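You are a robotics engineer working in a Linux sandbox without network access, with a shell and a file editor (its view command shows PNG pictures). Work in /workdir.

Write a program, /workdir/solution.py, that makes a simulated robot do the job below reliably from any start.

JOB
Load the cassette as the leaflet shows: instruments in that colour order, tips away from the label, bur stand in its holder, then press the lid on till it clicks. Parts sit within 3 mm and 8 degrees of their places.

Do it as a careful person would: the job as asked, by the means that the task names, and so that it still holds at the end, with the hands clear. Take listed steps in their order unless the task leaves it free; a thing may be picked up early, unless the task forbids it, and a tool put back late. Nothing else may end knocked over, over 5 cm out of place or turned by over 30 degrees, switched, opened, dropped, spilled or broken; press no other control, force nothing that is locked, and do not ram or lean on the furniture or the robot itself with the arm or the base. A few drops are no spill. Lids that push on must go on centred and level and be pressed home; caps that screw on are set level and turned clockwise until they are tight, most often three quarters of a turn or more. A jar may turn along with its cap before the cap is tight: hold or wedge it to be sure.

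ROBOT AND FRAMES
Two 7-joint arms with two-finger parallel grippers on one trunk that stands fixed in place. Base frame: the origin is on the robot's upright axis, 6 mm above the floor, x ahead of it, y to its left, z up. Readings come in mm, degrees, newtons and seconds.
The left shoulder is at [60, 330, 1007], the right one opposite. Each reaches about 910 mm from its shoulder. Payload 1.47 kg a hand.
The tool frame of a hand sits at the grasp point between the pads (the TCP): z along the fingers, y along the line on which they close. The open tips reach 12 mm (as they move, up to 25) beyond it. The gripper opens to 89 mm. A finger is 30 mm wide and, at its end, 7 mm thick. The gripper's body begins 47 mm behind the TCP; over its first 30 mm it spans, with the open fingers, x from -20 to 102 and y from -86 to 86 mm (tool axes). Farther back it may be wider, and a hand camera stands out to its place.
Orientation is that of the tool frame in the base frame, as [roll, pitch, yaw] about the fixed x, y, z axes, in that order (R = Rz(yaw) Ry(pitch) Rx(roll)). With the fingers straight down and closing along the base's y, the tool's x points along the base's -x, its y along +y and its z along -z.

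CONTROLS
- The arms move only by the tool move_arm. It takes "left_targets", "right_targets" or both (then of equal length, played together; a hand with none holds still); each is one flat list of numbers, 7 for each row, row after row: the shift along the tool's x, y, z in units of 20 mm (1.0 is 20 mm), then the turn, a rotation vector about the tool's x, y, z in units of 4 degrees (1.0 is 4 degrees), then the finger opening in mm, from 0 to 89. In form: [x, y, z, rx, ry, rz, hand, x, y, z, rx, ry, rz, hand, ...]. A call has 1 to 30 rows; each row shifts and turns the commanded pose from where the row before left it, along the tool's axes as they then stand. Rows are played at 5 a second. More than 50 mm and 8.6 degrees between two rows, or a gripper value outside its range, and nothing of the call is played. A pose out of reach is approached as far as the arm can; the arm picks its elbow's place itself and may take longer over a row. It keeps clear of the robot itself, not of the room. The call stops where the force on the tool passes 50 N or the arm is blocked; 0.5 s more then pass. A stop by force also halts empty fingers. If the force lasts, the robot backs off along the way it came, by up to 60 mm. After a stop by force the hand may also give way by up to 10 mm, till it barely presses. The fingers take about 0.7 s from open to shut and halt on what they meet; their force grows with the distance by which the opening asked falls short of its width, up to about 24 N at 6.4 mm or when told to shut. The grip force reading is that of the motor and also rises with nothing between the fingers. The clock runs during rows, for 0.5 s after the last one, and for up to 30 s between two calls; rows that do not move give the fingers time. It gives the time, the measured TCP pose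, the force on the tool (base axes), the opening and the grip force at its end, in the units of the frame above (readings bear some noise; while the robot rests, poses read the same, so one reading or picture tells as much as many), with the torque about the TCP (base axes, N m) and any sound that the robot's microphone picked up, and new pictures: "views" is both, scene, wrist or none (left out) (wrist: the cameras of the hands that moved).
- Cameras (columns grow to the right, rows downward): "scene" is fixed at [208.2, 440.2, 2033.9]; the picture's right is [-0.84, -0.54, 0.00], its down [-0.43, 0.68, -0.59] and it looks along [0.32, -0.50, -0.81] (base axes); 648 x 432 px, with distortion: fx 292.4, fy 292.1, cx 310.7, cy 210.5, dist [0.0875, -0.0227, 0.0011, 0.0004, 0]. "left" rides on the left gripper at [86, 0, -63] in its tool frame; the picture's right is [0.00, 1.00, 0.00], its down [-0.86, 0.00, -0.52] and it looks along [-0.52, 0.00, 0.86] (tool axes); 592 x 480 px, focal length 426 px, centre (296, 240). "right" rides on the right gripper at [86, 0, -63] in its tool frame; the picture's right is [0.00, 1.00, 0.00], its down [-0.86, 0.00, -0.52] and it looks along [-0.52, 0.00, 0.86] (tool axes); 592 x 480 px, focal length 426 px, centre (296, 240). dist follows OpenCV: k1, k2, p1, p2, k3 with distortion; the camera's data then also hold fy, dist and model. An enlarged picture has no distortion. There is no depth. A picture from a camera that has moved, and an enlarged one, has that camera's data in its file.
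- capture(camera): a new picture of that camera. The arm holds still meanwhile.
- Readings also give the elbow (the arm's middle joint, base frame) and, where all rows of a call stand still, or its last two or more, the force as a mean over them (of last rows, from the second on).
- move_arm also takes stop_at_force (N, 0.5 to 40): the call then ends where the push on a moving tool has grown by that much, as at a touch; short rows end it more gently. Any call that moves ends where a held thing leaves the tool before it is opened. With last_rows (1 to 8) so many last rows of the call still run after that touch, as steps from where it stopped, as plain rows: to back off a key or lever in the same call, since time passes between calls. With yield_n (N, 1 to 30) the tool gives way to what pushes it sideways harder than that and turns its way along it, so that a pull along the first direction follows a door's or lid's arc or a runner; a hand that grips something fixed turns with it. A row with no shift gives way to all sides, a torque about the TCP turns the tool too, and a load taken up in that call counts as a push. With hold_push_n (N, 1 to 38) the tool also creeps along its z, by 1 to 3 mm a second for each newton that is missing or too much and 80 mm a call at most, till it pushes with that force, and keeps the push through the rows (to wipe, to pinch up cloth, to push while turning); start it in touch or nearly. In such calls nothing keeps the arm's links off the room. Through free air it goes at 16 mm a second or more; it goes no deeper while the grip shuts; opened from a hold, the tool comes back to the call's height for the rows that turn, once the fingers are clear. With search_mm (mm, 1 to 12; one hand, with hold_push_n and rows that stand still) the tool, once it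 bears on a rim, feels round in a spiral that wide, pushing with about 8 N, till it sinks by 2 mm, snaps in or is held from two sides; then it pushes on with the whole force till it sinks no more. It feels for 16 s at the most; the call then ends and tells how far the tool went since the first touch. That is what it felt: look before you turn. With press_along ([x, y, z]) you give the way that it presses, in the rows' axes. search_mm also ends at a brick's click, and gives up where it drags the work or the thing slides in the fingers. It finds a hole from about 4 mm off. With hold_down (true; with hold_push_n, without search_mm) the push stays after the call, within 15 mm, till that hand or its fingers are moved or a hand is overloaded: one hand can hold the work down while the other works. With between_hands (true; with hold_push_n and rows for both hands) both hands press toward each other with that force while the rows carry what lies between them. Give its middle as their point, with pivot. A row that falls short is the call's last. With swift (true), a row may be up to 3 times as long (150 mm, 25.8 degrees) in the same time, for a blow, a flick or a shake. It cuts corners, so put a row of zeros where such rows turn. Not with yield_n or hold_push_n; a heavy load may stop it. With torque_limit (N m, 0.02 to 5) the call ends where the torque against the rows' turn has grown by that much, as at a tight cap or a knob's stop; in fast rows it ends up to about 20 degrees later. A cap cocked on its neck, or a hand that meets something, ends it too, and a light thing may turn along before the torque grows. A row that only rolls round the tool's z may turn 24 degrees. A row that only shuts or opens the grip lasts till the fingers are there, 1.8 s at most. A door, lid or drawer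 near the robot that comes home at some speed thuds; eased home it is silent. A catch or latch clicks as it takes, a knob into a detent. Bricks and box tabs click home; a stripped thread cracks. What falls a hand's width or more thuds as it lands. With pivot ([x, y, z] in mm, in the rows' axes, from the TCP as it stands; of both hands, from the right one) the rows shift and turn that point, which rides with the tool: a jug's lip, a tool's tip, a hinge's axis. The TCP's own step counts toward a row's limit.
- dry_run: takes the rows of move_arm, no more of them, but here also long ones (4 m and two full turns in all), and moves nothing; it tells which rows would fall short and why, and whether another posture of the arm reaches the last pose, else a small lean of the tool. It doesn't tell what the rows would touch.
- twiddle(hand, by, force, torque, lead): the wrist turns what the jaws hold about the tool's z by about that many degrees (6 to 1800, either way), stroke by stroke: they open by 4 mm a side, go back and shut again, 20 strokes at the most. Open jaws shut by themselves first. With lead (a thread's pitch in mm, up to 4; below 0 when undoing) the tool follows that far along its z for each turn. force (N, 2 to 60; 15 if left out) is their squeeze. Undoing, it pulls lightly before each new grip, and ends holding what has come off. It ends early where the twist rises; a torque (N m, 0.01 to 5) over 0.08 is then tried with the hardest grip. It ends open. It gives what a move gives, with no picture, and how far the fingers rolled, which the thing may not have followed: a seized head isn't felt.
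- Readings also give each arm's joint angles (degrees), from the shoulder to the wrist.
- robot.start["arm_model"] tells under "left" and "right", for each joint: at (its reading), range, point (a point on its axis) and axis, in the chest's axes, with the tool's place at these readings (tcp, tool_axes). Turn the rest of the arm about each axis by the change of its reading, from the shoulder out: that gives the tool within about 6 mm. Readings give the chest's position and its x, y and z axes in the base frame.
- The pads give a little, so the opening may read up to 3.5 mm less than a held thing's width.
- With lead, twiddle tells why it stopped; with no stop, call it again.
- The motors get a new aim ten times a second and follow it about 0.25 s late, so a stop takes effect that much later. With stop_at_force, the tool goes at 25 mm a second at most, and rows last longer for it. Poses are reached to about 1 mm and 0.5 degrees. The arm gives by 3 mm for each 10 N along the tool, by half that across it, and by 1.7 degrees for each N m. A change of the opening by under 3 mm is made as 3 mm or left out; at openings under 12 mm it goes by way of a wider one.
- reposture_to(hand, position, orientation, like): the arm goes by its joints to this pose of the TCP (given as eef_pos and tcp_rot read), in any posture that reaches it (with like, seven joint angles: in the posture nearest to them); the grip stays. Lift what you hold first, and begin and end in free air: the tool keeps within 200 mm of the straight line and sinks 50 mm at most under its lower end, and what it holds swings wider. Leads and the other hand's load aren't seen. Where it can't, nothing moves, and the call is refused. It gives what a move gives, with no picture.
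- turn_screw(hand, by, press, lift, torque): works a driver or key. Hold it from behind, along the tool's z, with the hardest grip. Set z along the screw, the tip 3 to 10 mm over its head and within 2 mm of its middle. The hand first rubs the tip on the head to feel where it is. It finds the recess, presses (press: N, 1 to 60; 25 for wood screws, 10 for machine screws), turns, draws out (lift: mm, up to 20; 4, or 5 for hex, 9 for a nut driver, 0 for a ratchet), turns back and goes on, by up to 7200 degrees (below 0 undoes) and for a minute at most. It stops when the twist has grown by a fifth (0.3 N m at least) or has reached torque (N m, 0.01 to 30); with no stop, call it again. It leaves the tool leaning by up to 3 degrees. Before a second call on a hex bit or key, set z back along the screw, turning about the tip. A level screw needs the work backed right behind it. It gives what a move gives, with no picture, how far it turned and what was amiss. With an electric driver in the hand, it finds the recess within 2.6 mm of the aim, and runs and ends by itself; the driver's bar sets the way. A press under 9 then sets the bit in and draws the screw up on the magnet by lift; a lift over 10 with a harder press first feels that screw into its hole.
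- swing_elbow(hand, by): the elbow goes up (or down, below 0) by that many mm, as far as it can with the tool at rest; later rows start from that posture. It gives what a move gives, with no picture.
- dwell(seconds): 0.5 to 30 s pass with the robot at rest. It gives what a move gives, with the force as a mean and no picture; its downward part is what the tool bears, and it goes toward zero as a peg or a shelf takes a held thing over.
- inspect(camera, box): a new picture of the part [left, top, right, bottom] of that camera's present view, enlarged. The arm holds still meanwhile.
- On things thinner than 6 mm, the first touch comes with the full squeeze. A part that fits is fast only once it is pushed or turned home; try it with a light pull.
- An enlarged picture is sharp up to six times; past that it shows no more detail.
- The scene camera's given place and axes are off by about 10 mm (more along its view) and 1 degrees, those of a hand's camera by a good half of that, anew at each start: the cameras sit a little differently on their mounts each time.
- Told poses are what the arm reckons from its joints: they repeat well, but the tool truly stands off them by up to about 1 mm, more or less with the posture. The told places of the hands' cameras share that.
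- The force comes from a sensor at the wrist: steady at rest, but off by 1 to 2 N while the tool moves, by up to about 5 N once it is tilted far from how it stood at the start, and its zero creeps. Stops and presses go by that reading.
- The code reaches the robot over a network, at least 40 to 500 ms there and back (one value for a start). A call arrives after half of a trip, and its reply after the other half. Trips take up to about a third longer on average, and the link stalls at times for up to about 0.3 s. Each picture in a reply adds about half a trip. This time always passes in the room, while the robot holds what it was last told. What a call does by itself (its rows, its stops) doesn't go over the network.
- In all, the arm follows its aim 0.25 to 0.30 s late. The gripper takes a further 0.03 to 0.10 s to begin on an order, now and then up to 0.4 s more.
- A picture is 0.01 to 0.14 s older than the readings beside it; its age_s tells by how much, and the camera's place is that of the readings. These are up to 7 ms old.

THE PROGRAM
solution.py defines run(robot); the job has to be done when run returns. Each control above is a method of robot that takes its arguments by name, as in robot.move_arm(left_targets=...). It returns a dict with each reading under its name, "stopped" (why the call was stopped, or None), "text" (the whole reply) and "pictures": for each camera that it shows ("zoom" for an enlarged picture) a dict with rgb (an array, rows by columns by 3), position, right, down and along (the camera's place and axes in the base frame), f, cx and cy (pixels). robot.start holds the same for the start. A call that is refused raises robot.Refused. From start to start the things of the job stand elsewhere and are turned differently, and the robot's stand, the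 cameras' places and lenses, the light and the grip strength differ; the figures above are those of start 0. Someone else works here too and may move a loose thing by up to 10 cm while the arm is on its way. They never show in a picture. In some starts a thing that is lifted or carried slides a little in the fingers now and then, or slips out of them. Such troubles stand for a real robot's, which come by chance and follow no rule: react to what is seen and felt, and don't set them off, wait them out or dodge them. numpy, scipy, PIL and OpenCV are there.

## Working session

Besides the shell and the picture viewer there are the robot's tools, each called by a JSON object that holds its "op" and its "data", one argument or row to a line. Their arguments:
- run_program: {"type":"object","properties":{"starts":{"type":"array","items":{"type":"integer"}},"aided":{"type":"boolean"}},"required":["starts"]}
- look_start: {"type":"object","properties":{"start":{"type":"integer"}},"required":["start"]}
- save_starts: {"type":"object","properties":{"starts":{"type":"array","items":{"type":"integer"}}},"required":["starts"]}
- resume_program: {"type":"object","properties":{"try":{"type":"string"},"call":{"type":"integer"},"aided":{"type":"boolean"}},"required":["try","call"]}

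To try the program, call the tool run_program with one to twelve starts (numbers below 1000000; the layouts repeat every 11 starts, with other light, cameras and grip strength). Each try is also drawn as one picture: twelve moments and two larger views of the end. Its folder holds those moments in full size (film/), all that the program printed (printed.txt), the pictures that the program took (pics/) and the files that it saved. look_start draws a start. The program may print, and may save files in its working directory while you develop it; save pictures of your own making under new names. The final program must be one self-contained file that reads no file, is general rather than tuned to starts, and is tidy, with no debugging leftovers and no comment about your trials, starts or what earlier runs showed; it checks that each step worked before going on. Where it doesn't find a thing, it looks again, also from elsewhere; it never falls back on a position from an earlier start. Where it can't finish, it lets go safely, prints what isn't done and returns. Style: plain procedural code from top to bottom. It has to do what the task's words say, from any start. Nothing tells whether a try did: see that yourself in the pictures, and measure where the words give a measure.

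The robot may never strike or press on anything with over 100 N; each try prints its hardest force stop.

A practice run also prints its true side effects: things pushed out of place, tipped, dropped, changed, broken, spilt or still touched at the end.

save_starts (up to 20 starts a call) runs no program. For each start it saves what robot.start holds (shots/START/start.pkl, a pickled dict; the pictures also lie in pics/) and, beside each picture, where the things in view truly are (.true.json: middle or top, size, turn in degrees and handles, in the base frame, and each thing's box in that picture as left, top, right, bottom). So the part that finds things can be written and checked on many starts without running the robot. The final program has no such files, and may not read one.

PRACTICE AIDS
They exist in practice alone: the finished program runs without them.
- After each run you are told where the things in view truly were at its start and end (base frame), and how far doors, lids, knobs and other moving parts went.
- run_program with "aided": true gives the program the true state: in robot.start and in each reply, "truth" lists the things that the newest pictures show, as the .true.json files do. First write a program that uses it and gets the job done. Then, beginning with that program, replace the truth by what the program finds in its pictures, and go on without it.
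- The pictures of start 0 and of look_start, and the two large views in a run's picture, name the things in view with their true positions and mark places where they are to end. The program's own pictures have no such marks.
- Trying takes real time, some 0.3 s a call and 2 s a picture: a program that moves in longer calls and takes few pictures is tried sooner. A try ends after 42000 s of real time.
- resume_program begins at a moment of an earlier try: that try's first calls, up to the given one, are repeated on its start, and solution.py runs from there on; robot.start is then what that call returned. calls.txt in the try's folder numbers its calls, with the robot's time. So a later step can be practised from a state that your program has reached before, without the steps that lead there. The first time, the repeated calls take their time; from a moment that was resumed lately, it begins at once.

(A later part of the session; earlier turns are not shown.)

```bash
cd /workdir; sed -n 520,1130p solution.py
```

```text
def detect_part(name, picture, height):
    """The score and rough pose of the best match for a part whose middle is at this height."""
    y, x = abs(np.indices((85, 85)) - 42) * 2
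    if name == "stand":
        inside = (x <= 10) & (y <= 22)
        beside, beyond = (abs(x - 24) <= 3) & (y <= 22), (abs(y - 37) <= 3) & (x <= 10)
    else:
        inside = (x <= 4) & (y <= 60)
        beside, beyond = (abs(x - 11) <= 2) & (y <= 60), (abs(y - 74) <= 7) & (x <= 4)
    template = inside / inside.sum() - 0.7 * beside / beside.sum() - 0.4 * beyond / beyond.sum()
    colour, best = colour_map(picture, name).copy(), (0, None)
    spread = np.array([20, 20, 0.3, 0.1, 0.01, 20])
    for _ in range(3):
        score, pose = search(picture, colour, template.astype(np.float32), height, range(0, 180, 3))
        if score < best[0] + 0.05:
            break
        pose = pose @ twist(*-centre_of(name))
        cover(picture, colour, pose, corners_of(name))
        pose, share = fit_part(name, [picture], pose, spread, (10, 6, 4))
        middle = apply(pose, centre_of(name))
        score *= share * 0.6 ** sum(norm(middle - decoy) < 25 for decoy in state["decoys"])
        if score > best[0] and 420 < middle[0] < 1000:
            best = (score, tip_first(name, [picture], pose))
    return best


def outline(name, picture, pose):
    """Points on a part's outline as a picture sees it, and the outline's outward normals."""
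    corners = corners_of(name)
    pixels = project(picture, pose, corners)
    ring = cv2.convexHull(pixels.astype(np.float32), returnPoints=False)[:, 0]
    ring = np.r_[ring, ring[0]]
    sides = np.diff(pixels[ring], axis=0)
    arc = np.r_[0, np.cumsum(norm(sides, axis=1))]
    stations = np.linspace(0, arc[-1], 240, endpoint=False)
    points = np.array([np.interp(stations, arc, values) for values in corners[ring].T]).T
    if name != "stand":
        narrowing = np.interp(points[:, 1], *HANDLE[1:-1].T) / HANDLE[1, 1]
        points[:, ::2] *= narrowing[:, None]
        # The neck hides the far half of the handle's end.
        near = unit(apply(inv(pose), camera(picture)[:3, 3]) * [1, 0, 1])
        behind = np.minimum(points @ near, 0) * (points[:, 1] > HANDLE[-1, 0] - 0.01)
        points -= 2 * behind[:, None] * near
    along = unit(sides[np.clip(np.searchsorted(arc, stations, "right") - 1, 0, len(sides) - 1)])
    return points, np.c_[along[:, 1], -along[:, 0]]


def behind_rims(picture, points):
    """Which points the cassette's wall or its holder's rim hides from the camera."""
    to_cassette = inv(state["where"]["cassette"])
    points, eye = apply(to_cassette, points), apply(to_cassette, camera(picture)[:3, 3])
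    hidden = np.zeros(len(points), bool)
    for middle, halves, top in (WALL, HOLDER):
        level = points + (eye - points) * np.maximum(top - points[:, 2:], 0) / (eye[2] - top)
        inside = [(abs(p[:, :2] - middle) < halves).all(1) for p in (points, level)]
        hidden |= inside[0] != inside[1]
    return hidden | (inside[0] & (points[:, 2] < top))


def black_edges(picture, pose, points, normals, probes, offsets):
    """How much speaks for the black handle ending at each probe.

    Shadows and holes are as dark as it is. So its sides are sought together, as two straight
    lines between which the shade stays even along the axis.
    """
    shade = np.log(picture["grey"] + 10)
    butt, neck = project(picture, pose, grid([0], HANDLE[[0, -1], 0], [0]))
    axis = unit(neck - butt)
    radius = 6 * picture["f"] / apply(inv(camera(picture)) @ pose, points)[:, 2, None, None]
    inside = np.array([probes - depth * radius * normals[:, None] for depth in (0.3, 0.6, 1)])
    rough = np.tanh(abs(rise(shade, inside, 0.4 * radius * axis)) / 0.3).mean(0)
    dark = np.sqrt(sample(colour_map(picture, "black"), inside, 0).mean(0))
    edge = np.tanh(np.maximum(rise(shade, probes, normals[:, None]), 0) / 0.3) * dark
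    side = normals @ [axis[1], -axis[0]]
    on_side = abs(side) > 0.95
    share = (points[:, 1] - HANDLE[0, 0]) / np.ptp(HANDLE[:, 0])
    lines = grid(offsets[::2], offsets[::2], [0])[:, :2] @ ([1 - share, share] * side)
    votes = (edge - 2 * rough)[np.arange(len(edge)), np.searchsorted(offsets, lines - 0.25)]
    on_line = np.exp(-((offsets - lines[(votes @ on_side).argmax(), :, None]) / 1.5) ** 2)
    edge *= np.where(on_side[:, None], on_line * (rough < 0.5), 1)
    return np.where(edge > 0.2, edge, 0)


def measure_outline(name, picture, free, pose, reach):
    """Outline points with their normals, the pixels where the part ends, and which were found."""
    points, normals = outline(name, picture, pose)
    pixels = project(picture, pose, points)
    visible = sample(free, pixels + 4 * normals, 0) > 0.5
    visible &= ~behind_rims(picture, apply(pose, points))
    points, normals, pixels = points[visible], normals[visible], pixels[visible]
    offsets = np.arange(-reach, reach + 0.1, 0.5)
    probes = pixels[:, None] + offsets[:, None] * normals[:, None]
    rgb = picture["balanced"]
    if name == "stand":  # its faces differ more in brightness than it does from the ground
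        rgb = rgb / (rgb.sum(2, keepdims=True) + 60)
    contrast = norm([rise(one, probes, 0.5 * normals[:, None]) for one in cv2.split(rgb)], axis=0)
    if name == "black":
        edge, window = black_edges(picture, pose, points, normals, probes, offsets), 1.1
    else:
        fall = -rise(colour_map(picture, name), probes, 3 * normals[:, None])
        edge, window = np.where(fall > 0.25, fall, 0), 2.6
    merit = edge * np.sqrt(contrast) * (1 - 0.3 * abs(offsets) / reach)
    rows, best = np.arange(len(merit)), merit.argmax(1)
    weights = np.maximum(contrast - 0.6 * contrast[rows, best, None], 0)
    weights = weights * (abs(offsets - offsets[best, None]) < window) + 1e-12
    shift = (weights * offsets).sum(1) / weights.sum(1)
    return points, normals, pixels + shift[:, None] * normals, merit[rows, best] > 0


def fit_part(name, pictures, prior, spread, reaches=(24, 16, 10, 6, 4), combine=min):
    """Refine a part's pose by its outline. Returns it and the share of the outline found."""
    views = [(picture, unhidden(picture)) for picture in pictures]

    def misses(trial):
        return [((project(picture, trial, points) - pixels) * normals).sum(1)[found]
                for picture, (points, normals, pixels, found) in zip(pictures, edges)]

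    pose = prior
    for reach in reaches:
        edges = [measure_outline(name, *view, pose, reach) for view in views]
        pose = adjust(pose, prior, spread, lambda trial: np.concatenate(misses(trial)))
    shares = [np.exp(-(miss / 2) ** 2).sum() / max(len(edge[0]), 80)
              for miss, edge in zip(misses(pose), edges)]
    return pose, combine(shares) if apply(pose, centre_of(name))[2] > table_height() else 0


def is_convincing(name, share):
    """Whether enough of an outline was found; some of the black one is always lost in shadow."""
    return share > (0.36 if name == "black" else 0.45)


def end_for_end(pose):
    return pose @ twist(y=HANDLE[0, 0] + HANDLE[-1, 0], rz=180)


def neck_contrast(picture, pose):
    """How clearly an instrument's steel neck shows beyond the handle; middling if out of view."""
    ys, widths = np.meshgrid(np.linspace(45, 62, 18), np.linspace(-1, 1, 21))
    widths = widths * np.interp(ys, [42, 57], [5.5, 2.2])
    across = unit(np.cross([0, 1, 0], apply(inv(pose), camera(picture)[:3, 3])))
    pixels = project(picture, pose, ys[..., None] * [0, 1, 0] + widths[..., None] * across)
    in_view = (sample(unhidden(picture), pixels, 0) > 0.5).all(0)
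    if in_view.sum() < 8:
        return 0.35
    rises = np.diff(np.log(sample(picture["grey"], pixels[:, in_view]) + 20), axis=0)
    return abs(np.median(rises, axis=1)).sum()


def tip_first(name, pictures, pose):
    """An instrument's pose, turned round if its neck shows at the other end."""
    if name not in INSTRUMENTS:
        return pose
    return max((pose, end_for_end(pose)),
               key=lambda way: sum(neck_contrast(picture, way) for picture in pictures))


def edge_field(image):
    """An image's edges as vectors at twice their angle: either side may be the darker one."""
    down, right = np.gradient(cv2.GaussianBlur(cv2.pyrDown(image), (0, 0), 0.7))
    strength = right ** 2 + down ** 2 + 60
    return np.dstack([(right ** 2 - down ** 2) / strength, 2 * right * down / strength])


def tip_shape(name):
    """An instrument's steel end as convex pieces, each given by points."""
    ball = unit(grid(*[(-1, -0.4, 0.4, 1)] * 3))
    joints = [radius * ball + [0, y, z] for y, z, radius in NECK + WIRES[name]]
    pieces = [np.concatenate(pair) for pair in zip(joints, joints[1:])]
    if name == "blue":  # the mirror
        rims = [(*radius * direction(angle), z)
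                for radius, z in ((10, -1.15), (8.9, 1.15)) for angle in range(0, 360, 10)]
        pieces.append(apply(twist(y=73.7, z=-1.9, rx=28.4), rims))
    if name == "black":  # the spatula's blade
        pieces.append(grid([-3, 3], [61.5, 83.5], [-0.5, 0.5]))
    return pieces


def blade_end_sharpness(picture, pose, roll):
    """How sharp an edge shows about where the spatula's blade ends at this roll."""
    strip = grid(np.linspace(-2.5, 2.5, 15), np.arange(80.5, 86.5, 0.15), [0])
    strips = [apply(twist(x, ry=roll), strip) for x in np.linspace(-1.5, 1.5, 7)]
    shades = np.log(sample(picture["grey"], project(picture, pose, strips), 0) + 20)
    return abs(np.diff(shades.reshape(7, 15, -1).mean(1))).max() + 1e-6


def tip_matches(name, picture, pose, rolls):
    """How well an instrument's steel end fits an enlarged picture at each of these rolls."""
    seen, pieces, matches = edge_field(picture["grey"]), tip_shape(name), []
    neck, tip = project(picture, pose, grid([0], [55, 80], [0]))
    lengthwise = -direction(2 * bearing(tip - neck))
    for roll in rolls:
        drawing = np.full_like(picture["grey"], 60)
        for piece in pieces:
            cover(picture, drawing, pose @ twist(ry=roll), piece)
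        drawn = edge_field(drawing)[14:-14, 14:-14]
        # Edges along the axis count for little, since holes and highlights have them too.
        weighted = np.where((unit(drawn) @ lengthwise > 0.85)[..., None], drawn / 4, drawn)
        matches.append(cv2.matchTemplate(seen, weighted, cv2.TM_CCORR).max()
                       / ((weighted * drawn).sum() + 1))
    if name == "black":
        sharpness = np.array([blade_end_sharpness(picture, pose, roll) for roll in rolls])
        return matches * sharpness / sharpness.max()
    return np.array(matches)


def burs_up(pictures, pose):
    """The bur stand's pose, turned over if the burs are not on its top."""
    options = []
    for picture, face in itertools.product(pictures, (pose, turned_over(pose))):
        facing = unit(apply(inv(face), camera(picture)[:3, 3]) - BURS.mean(0))[2]
        patches = BURS[:, None] - 7.5 * UP + grid(*[np.linspace(-2, 2, 9)] * 2, [0])
        shades = np.log(sample(picture["balanced"].sum(2), project(picture, face, patches), 0) + 60)
        options.append((facing, np.median(np.ptp(shades, axis=1)), face is pose))
    best, _, is_top = max(options)
    contrast = max(one[1] for one in options if one[2] == is_top and one[0] > 0.7 * best)
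    return pose if (contrast > 0.22) == is_top else turned_over(pose)


def turned_over(pose):
    return pose @ twist(z=STAND_SIZE[2], ry=180)


# ---------------------------------------------------------------- reading the leaflet

def rainbow_spot(picture):
    """The pixel round which all the handle colours lie closest together."""
    nearness = [cv2.GaussianBlur(colour_map(picture, name), (0, 0), 25)
                for name in INSTRUMENTS if name != "black"]
    _, strength, _, spot = cv2.minMaxLoc(np.min(nearness, axis=0))
    return spot if strength > 0.001 else None


def colour_order(picture):
    """The colours of a row of eight upright bars from left to right, or None."""
    maps = cv2.resize(np.dstack([colour_map(picture, name) for name in INSTRUMENTS]),
                      None, fx=0.5, fy=0.5)
    height, width = maps.shape[:2]
    best = (0.3, None)
    for angle in range(-40, 41, 4):
        turning = cv2.getRotationMatrix2D((width / 2, height / 2), angle, 1)
        upright = [cv2.warpAffine(one, turning, (width, height)) for one in cv2.split(maps)]
        bars = np.array([cv2.dilate(cv2.blur(one, (3, 61)), np.ones((1, 5), np.uint8))[40:-40:8]
                         for one in upright])
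        bars = 2 * bars - bars.max(0) - 0.2 * (bars.sum(0) - bars)  # other colours count against
        for pitch in np.arange(9, 28, 0.4):
            columns = np.arange(width - 8 * pitch)[:, None] + pitch * np.arange(8)
            evidence = bars[:, :, columns.round().astype(int)]
            weakest = np.minimum(evidence.max(3).min(0), evidence.max(0).min(2))
            row, first = np.unravel_index(weakest.argmax(), weakest.shape)
            order = [INSTRUMENTS[i] for i in evidence[:, row, first].argmax(0)]
            if weakest.max() > best[0] and len(set(order)) == 8:
                best = (weakest.max(), order)
    return best[1]


def read_leaflet():
    """The colour order that the leaflet draws; in its drawing the holder is on the right."""
    behind = state["where"]["cassette"][1, 3]
    for lean, aside in itertools.product((50, 42), (0, -200, 200, -400, 400)):
        hand = nearer_hand([820, behind + aside])
        picture = overview(hand, [820, behind + aside], 1230, lean)
        spot = rainbow_spot(picture)
        order = spot and colour_order(enlarge(picture, spot, 3))
        if order:
            return order
    raise RuntimeError("the leaflet cannot be read")


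# ---------------------------------------------------------------- going to look

def table_height():
    return state["where"]["cassette"][2, 3] - FLOOR_HEIGHT


def nearer_hand(point):
    return "left" if point[1] > 0 else "right"


def middle_of(name):
    return apply(state["where"][name], centre_of(name))


def over_cassette(point, margin=0):
    local = apply(inv(state["where"]["cassette"]), point)
    return bool((abs(local[:2]) < np.add(WALL[1], margin)).all())


def overview(hand, spot, height=1170, lean=31):
    """A picture from above a spot; with the usual lean the camera looks straight down."""
    eye = np.array([max(spot[0], 640), spot[1], height])
    pose = tool_pose(eye, bearing(eye - SHOULDER[hand]), lean) @ twist(*-CAMERA_AT)
    travel(hand, within_reach(hand, pose), OPEN)
    return look(hand)


def viewpoint(hand, orientation, target, distance):
    """The tool pose, clear of all on the table, that has a target in the middle of the view.

    Where the arm is too short for this orientation, the tool leans outward.
    """
    x, y = unit(target[:2] - SHOULDER[hand][:2])
    for lean in range(0, 17, 4):
        leaning = twist(rx=lean * y, ry=-lean * x) @ orientation
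        pose = frame(leaning[:3, :3], target) @ twist(*-(CAMERA_AT + distance * CAMERA_ALONG))
        pose[2, 3] += max(0, table_height() + 62 - lowest_point(pose, OPEN))
        if slack(hand, pose) > 0:
            break
    return within_reach(hand, pose)


def stereo(hand, pose):
    """A picture from beside a tool pose and one from the pose itself."""
    aside = [twist(*side * 60 * unit(pose[:2, 1])) @ pose for side in (-1, 1)]
    pictures = []
    for stop in (max(aside, key=lambda other: min(slack(hand, other), 120)), pose):
        travel(hand, within_reach(hand, stop), OPEN)
        pictures.append(look(hand))
    return pictures


def search_spots(name):
    """Where to look for a thing: where it was last, then all over the table."""
    spots = [(730, 0), (730, -280), (730, 280), (640, -130), (640, 150), (830, -150),
             (760, -500), (760, 500), (830, 150)]
    if name not in state["where"]:
        return spots
    last = middle_of(name)[:2]
    return [last] + sorted(spots, key=lambda spot: norm(spot - last))


def set_cassette(pose):
    """Note the cassette's pose. What lies in it goes along."""
    pose = twist(*pose[:3, 3], rz=bearing(pose[:, 0]))
    where = state["where"]
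    if "cassette" in where:
        change = pose @ inv(where["cassette"])
        for name in [name for name in where if over_cassette(middle_of(name))]:
            where[name] = change @ where[name]
    where["cassette"] = pose


def find_cassette():
    for spot in search_spots("cassette"):
        picture = overview(nearer_hand(spot), spot)
        seen = detect_plate("cassette", picture, np.arange(700, 810, 12))
        if seen:
            return set_cassette(seen[0])
    raise RuntimeError("the cassette is not to be seen")


def track_cassette(picture):
    """Refresh the cassette's pose from a close picture. False if it is no longer there."""
    before = state["where"]["cassette"]
    pose, holes, _ = fit_plate("cassette", picture, before, np.array([3, 3, 0.3, 0.02, 0.02, 1]))
    if len(holes) < 8 or norm(apply(pose, holes) - apply(before, holes), axis=1).mean() > 4.5:
        return False
    places = hole_places(12)
    if (~has_hole("cassette", places[measure_holes(picture, pose, places, 2)[0]])).sum() > 3:
        return False
    set_cassette(pose)
    return True


def sight(name, picture):
    """The score and rough pose of the best match for a thing in a picture."""
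    if name == "lid":
        seen = detect_plate("lid", picture, table_height() + np.arange(14, 55, 10))
        return (1, seen[0]) if seen else (0, None)
    return detect_part(name, picture, table_height() + (12 if name == "stand" else 19))


def find(name):
    """Look for a thing from above, from more and more places until it is seen well enough."""
    best = (0.12, None)
    for count, spot in enumerate(search_spots(name)):
        best = max(best, sight(name, overview(nearer_hand(spot), spot)), key=lambda one: one[0])
        if best[0] > 0.55 - 0.05 * count:
            break
    if best[1] is None:
        raise RuntimeError(f"{title(name)} is not to be seen")
    state["where"][name] = best[1]


def look_along(hand, ray, target):
    """A picture of a point, taken along a ray as nearly as the arm gets there."""
    outward = bearing(target - SHOULDER[hand])
    poses = np.array([viewpoint(hand, tool_pose(target, outward + heading, lean, side), target, 190)
                      for heading, lean, side in grid(range(-100, 101, 20), range(-6, 55, 12),
                                                      (-25, 0, 25))])
    rays = unit(target - poses[:, :3] @ np.r_[CAMERA_AT, 1])
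    off_centre = norm(rays - poses[:, :3, :3] @ CAMERA_ALONG, axis=1)
    costs = reach_costs(hand, twist(z=-15) @ poses) / 50 + 5 * off_centre ** 2
    travel(hand, poses[np.argmin(costs + norm(rays - unit(ray), axis=1))], OPEN)
    return look(hand)


def examine_fallen_stand(hand):
    """Measure the bur stand however it lies. False if it is not where it was thought to be."""
    outward = bearing(middle_of("stand") - SHOULDER[hand])
    pictures = [look_along(hand, np.r_[direction(outward + side), -1.2], middle_of("stand"))
                for side in (90, 180, 270, 0)]
    steps = np.arange(-40, 41, 2)
    points = middle_of("stand") + 10 * UP + grid(steps, steps, steps)
    votes = sum(sample(colour_map(picture, "stand"), project(picture, np.eye(4), points), 0)
                for picture in pictures)
    middle = points[ndimage.gaussian_filter(votes.reshape([len(steps)] * 3) ** 3, 4.5).argmax()]
    level = twist(*middle, rz=bearing(state["where"]["stand"][:, 1]) - 90)
    guesses = [level @ twist(rx=pitch) @ twist(ry=roll) @ twist(*-centre_of("stand"))
               for pitch in range(-60, 91, 30) for roll in range(0, 180, 45)]
    pose, share = max((fit_part("stand", pictures, guess, np.full(6, 20), combine=np.mean)
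                       for guess in guesses), key=lambda fit: fit[1])
    if share < 0.4:
        return False
    pose = burs_up(pictures, pose)
    state["stand_upright"] = pose[2, 2] > np.cos(np.radians(4))
    if state["stand_upright"]:
        pose = twist(*pose[:3, 3], rz=bearing(pose[:, 0]))
    state["where"]["stand"] = pose
    return True


def examine(name, hand, orientation):
    """Measure a thing's pose from close by. False if it is not near where it was thought to be."""
    if name == "lid":
        travel(hand, viewpoint(hand, orientation, middle_of(name), 275), OPEN)
        picture = look(hand)
        yaws = bearing(state["where"][name][:, 0]) + np.arange(-6, 7, 3)
        seen = detect_plate(name, picture, middle_of(name)[2] + np.array([-5, 0, 5]), yaws)
        if seen:
            state["where"][name] = seen[0]
        return bool(seen)
    if name == "stand" and not state["stand_upright"]:
        return examine_fallen_stand(hand)
    pictures = stereo(hand, viewpoint(hand, orientation, middle_of(name), 175))
    if over_cassette(middle_of(name), -10) and not track_cassette(pictures[1]):
        before = middle_of("cassette")
        find_cassette()
        if norm(middle_of("cassette") - before) > 6:
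            return False
    spread = np.array([20, 20, 20, 0.02 if name == "stand" else 20, 0.02, 20])
    guesses = [state["where"][name], detect_part(name, pictures[1], middle_of(name)[2])[1]]
    pose, _ = max((fit_part(name, pictures, guess @ twist(y=along), spread)
                   for guess in guesses if guess is not None for along in (0, -18, 18)),
                  key=lambda fit: fit[1])
    pose, share = fit_part(name, pictures, tip_first(name, pictures, pose), spread, (6, 4))
    if not is_convincing(name, share):
        return False
    state["where"][name] = settled(name, pose)
    return True


def settled(name, pose):
    """A part's pose as it rests: an instrument's x is level, and notches line it up."""
    if name == "stand":
        return pose
    for slot in map(goal_of, INSTRUMENTS):
        local = inv(slot) @ pose
        if (abs(apply(local, grid([0], [-30, 30], [0]))) < [3, 50, 7]).all():
            return slot @ twist(y=local[1, 3], rz=180 * (local[1, 1] < 0))
    across = unit(np.cross(pose[:3, 1], UP))
    return frame(np.c_[across, pose[:3, 1], np.cross(across, pose[:3, 1])], pose[:3, 3])


def measure_roll(name):
    """How far an instrument is rolled about its axis, as its tip shows. None if it isn't seen."""
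    pose, rolls = state["where"][name], np.arange(-180, 180, 3)
    if name == "black":  # the spatula is alike on both its faces
        rolls = rolls[abs(rolls) <= 90]
    tip = apply(pose, [0, 68, 0])
    hand, matches = nearer_hand(tip), 0
    for ray in ((1.2, 0.2, -1), (0, 1, -1), (-1.2, 0.2, -1)):
        picture = look_along(hand, pose[:3, :3] @ ray, tip)
        close_up = enlarge(picture, project(picture, np.eye(4), tip), 4.5)
        matches += tip_matches(name, close_up, pose, rolls) / 3
    return rolls[matches.argmax()] if matches.max() > 0.4 else None


def fit_mount(hand, views, felt=None):
    """Solve for how the camera sits on the hand, and for the cassette's pose."""
    def residuals(values):
        state["mount"][hand] = twist(*values[:6])
        pose = twist(*values[6:9], rz=values[9])
        misses = [(project(view, pose, holes) - pixels).ravel() for view, holes, pixels in views]
        height = [] if felt is None else [300 * (values[8] - felt)]
        return np.concatenate(misses + [0.3 * values[:3], 5 * values[3:6], height])

    known = state["where"]["cassette"]
    result = least_squares(residuals, np.r_[np.zeros(6), known[:3, 3], bearing(known[:, 0])])
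    error = np.sqrt(np.mean(residuals(result.x) ** 2))
    if error < 1.5:
        set_cassette(twist(*result.x[6:9], rz=result.x[9]))
    else:
        state["mount"][hand] = np.eye(4)
    return error < 1.5


def feel_floor(hand):
    """The height at which the shut fingertips touch the cassette's floor, or None."""
    cassette = state["where"]["cassette"]
    poses = [cassette @ tool_pose([x, y, fingertip(0)], heading)
             for x in (-105, 105) for y in (-62, 62) for heading in (0, 180)]
    pose = max(poses, key=lambda one: min(slack(hand, one), 60) - abs(wrist_angle(hand, one)) / 10)
    if slack(hand, pose) < 8 or not travel(hand, within_reach(hand, twist(z=50) @ pose), 0):
        return None
    if not track_cassette(look(hand)):
        return None
    touched = (not touches(hand, (twist(z=6) @ pose, 5))
               and touches(hand, (twist(z=-6) @ pose, 0.7), force=3))
    height = tool(hand)[2, 3] - fingertip(0)
    move(hand, (twist(z=60) @ pose, 20))
    return height if touched else None


def calibrate(hand):
    """Find how a hand's camera sits, from views all round the cassette and a touch on its floor."""
    for _ in range(3):
        cassette, views = state["where"]["cassette"], []
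        outward = bearing(cassette[:3, 3] - SHOULDER[hand])
        for heading, lean in ((125, 3), (60, 26), (0, 10), (-60, 26), (-125, 3)):
            orientation = tool_pose([0, 0, 0], outward + SIDE[hand] * heading, lean)
            travel(hand, viewpoint(hand, orientation, cassette[:3, 3], 250), OPEN)
            picture = look(hand)
            seen = detect_plate("cassette", picture, cassette[2, 3] + np.arange(-30, 31, 6),
                                bearing(cassette[:, 0]) + np.arange(-3, 4, 3))
            if seen:
                views.append((picture, *seen[1:]))
        if len(views) >= 4 and fit_mount(hand, views) and fit_mount(hand, views, feel_floor(hand)):
            return
        find_cassette()
    raise RuntimeError(f"the {hand} camera cannot be calibrated")


def survey():
    """Find the instruments, the bur stand, the lid and the board that the instruments lie on."""
    pictures = {hand: overview(hand, (730, 270 * side)) for hand, side in SIDE.items()}
    for name in INSTRUMENTS + ["stand", "lid"]:
        score, pose = sight(name, pictures["left" if name == "lid" else "right"])
        if score > 0.25:
            state["where"][name] = pose
        if score < 0.6:
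            find(name)
    poses = np.array([state["where"][name] for name in INSTRUMENTS])
    along = np.median(poses[:, :2, 0] * np.sign(poses[:, :1, 0]), axis=0)
    middle = np.median(poses[:, :2, 3], axis=0)
    state["board"] = twist(*middle, table_height(), rz=bearing(along))


# ---------------------------------------------------------------- choosing a grasp

def kind_of(name):
    return "instrument" if name in INSTRUMENTS else name


def title(name):
    return {"stand": "the bur stand", "lid": "the lid"}.get(name, f"the {name} instrument")


def seat(name):
    """Where a thing belongs, in the cassette's frame."""
    if name in INSTRUMENTS:
        return twist(SLOTS[state["order"].index(name)], z=SEAT_HEIGHT["instrument"])
    return twist(*(HOLDER if name == "stand" else WALL)[0], SEAT_HEIGHT[name])


def goal_of(name):
    return state["where"]["cassette"] @ seat(name)


def balls(pose, points, radius):
    return np.c_[apply(pose, points), np.full(len(points), radius)]


def rim(middle, halves, heights):
    xs, ys = [np.linspace(-half, half, int(half / 2) + 2) for half in halves]
    return np.r_[grid(xs, ys[[0, -1]], heights), grid(xs[[0, -1]], ys, heights)] + [*middle, 0]


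def body(name, pose):
    """A thing's shape as balls: rows of x, y, z and radius."""
    if name == "cassette":
        return np.r_[balls(pose, rim(*WALL[:2], [4, 12, 20, WALL[2] - 1]), 1),
                     balls(pose, rim(*HOLDER[:2], [HOLDER[2] - 2.3]), 2.3),
                     balls(pose, grid(range(-130, 80, 4), [-30, 30], [6, 13.5]), 3.3)]
    if name == "board":
        return np.r_[balls(pose, rim((24, 0), (155, 105), [8]), 2.5),
                     balls(pose, grid(range(-122, 123, 4), [-30, 30], [11, 18.5]), 3.3)]
    if name == "lid":
        return np.r_[balls(pose, grid(range(-132, 133, 12), range(-90, 91, 12), [-6]), 7),
                     balls(pose, grid(range(-24, 25, 6), [0], [11]), 7)]
    if name == "stand":
        return balls(pose, grid([-7, 0, 7], range(-20, 21, 5), [5, 12, 20]), 5)
    return np.r_[balls(pose, grid([0], range(-78, 40, 4), [0]), 6),
                 balls(pose, grid([0], range(46, 83, 4), [0]), 3)]


def lowest_point(poses, gap):
    """The height of the lowest corner of the fingers at these tool poses."""
    corners = np.concatenate([grid([-half, half], [-gap / 2 - thick, gap / 2 + thick],
                                   [fingertip(gap) - back]) for back, thick, half in FINGER])
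    return (poses[..., 2, :3] @ corners.T).min(-1) + poses[..., 2, 3]


def pinch(place, side, lean, bite, width, spare, cost, exact=True):
    """A grasp from above a place on a thing: the tool's pose in its frame, widths and a cost."""
    slope = np.sin(np.radians(lean))
    # The point of the fingertip that is set over the place moves toward its lower corner.
    anchor = -15 * np.clip(lean / 40, -1, 1)
    height = 15 * abs(slope) + anchor * slope - bite
    pose = (place @ twist(rx=side) @ twist(z=height, ry=-lean) @ twist(rx=180)
            @ twist(-anchor, 0, -fingertip(width)))
    shallow = max(0, min(width - 5.5, 8.5) - bite + 9 * abs(slope))
```

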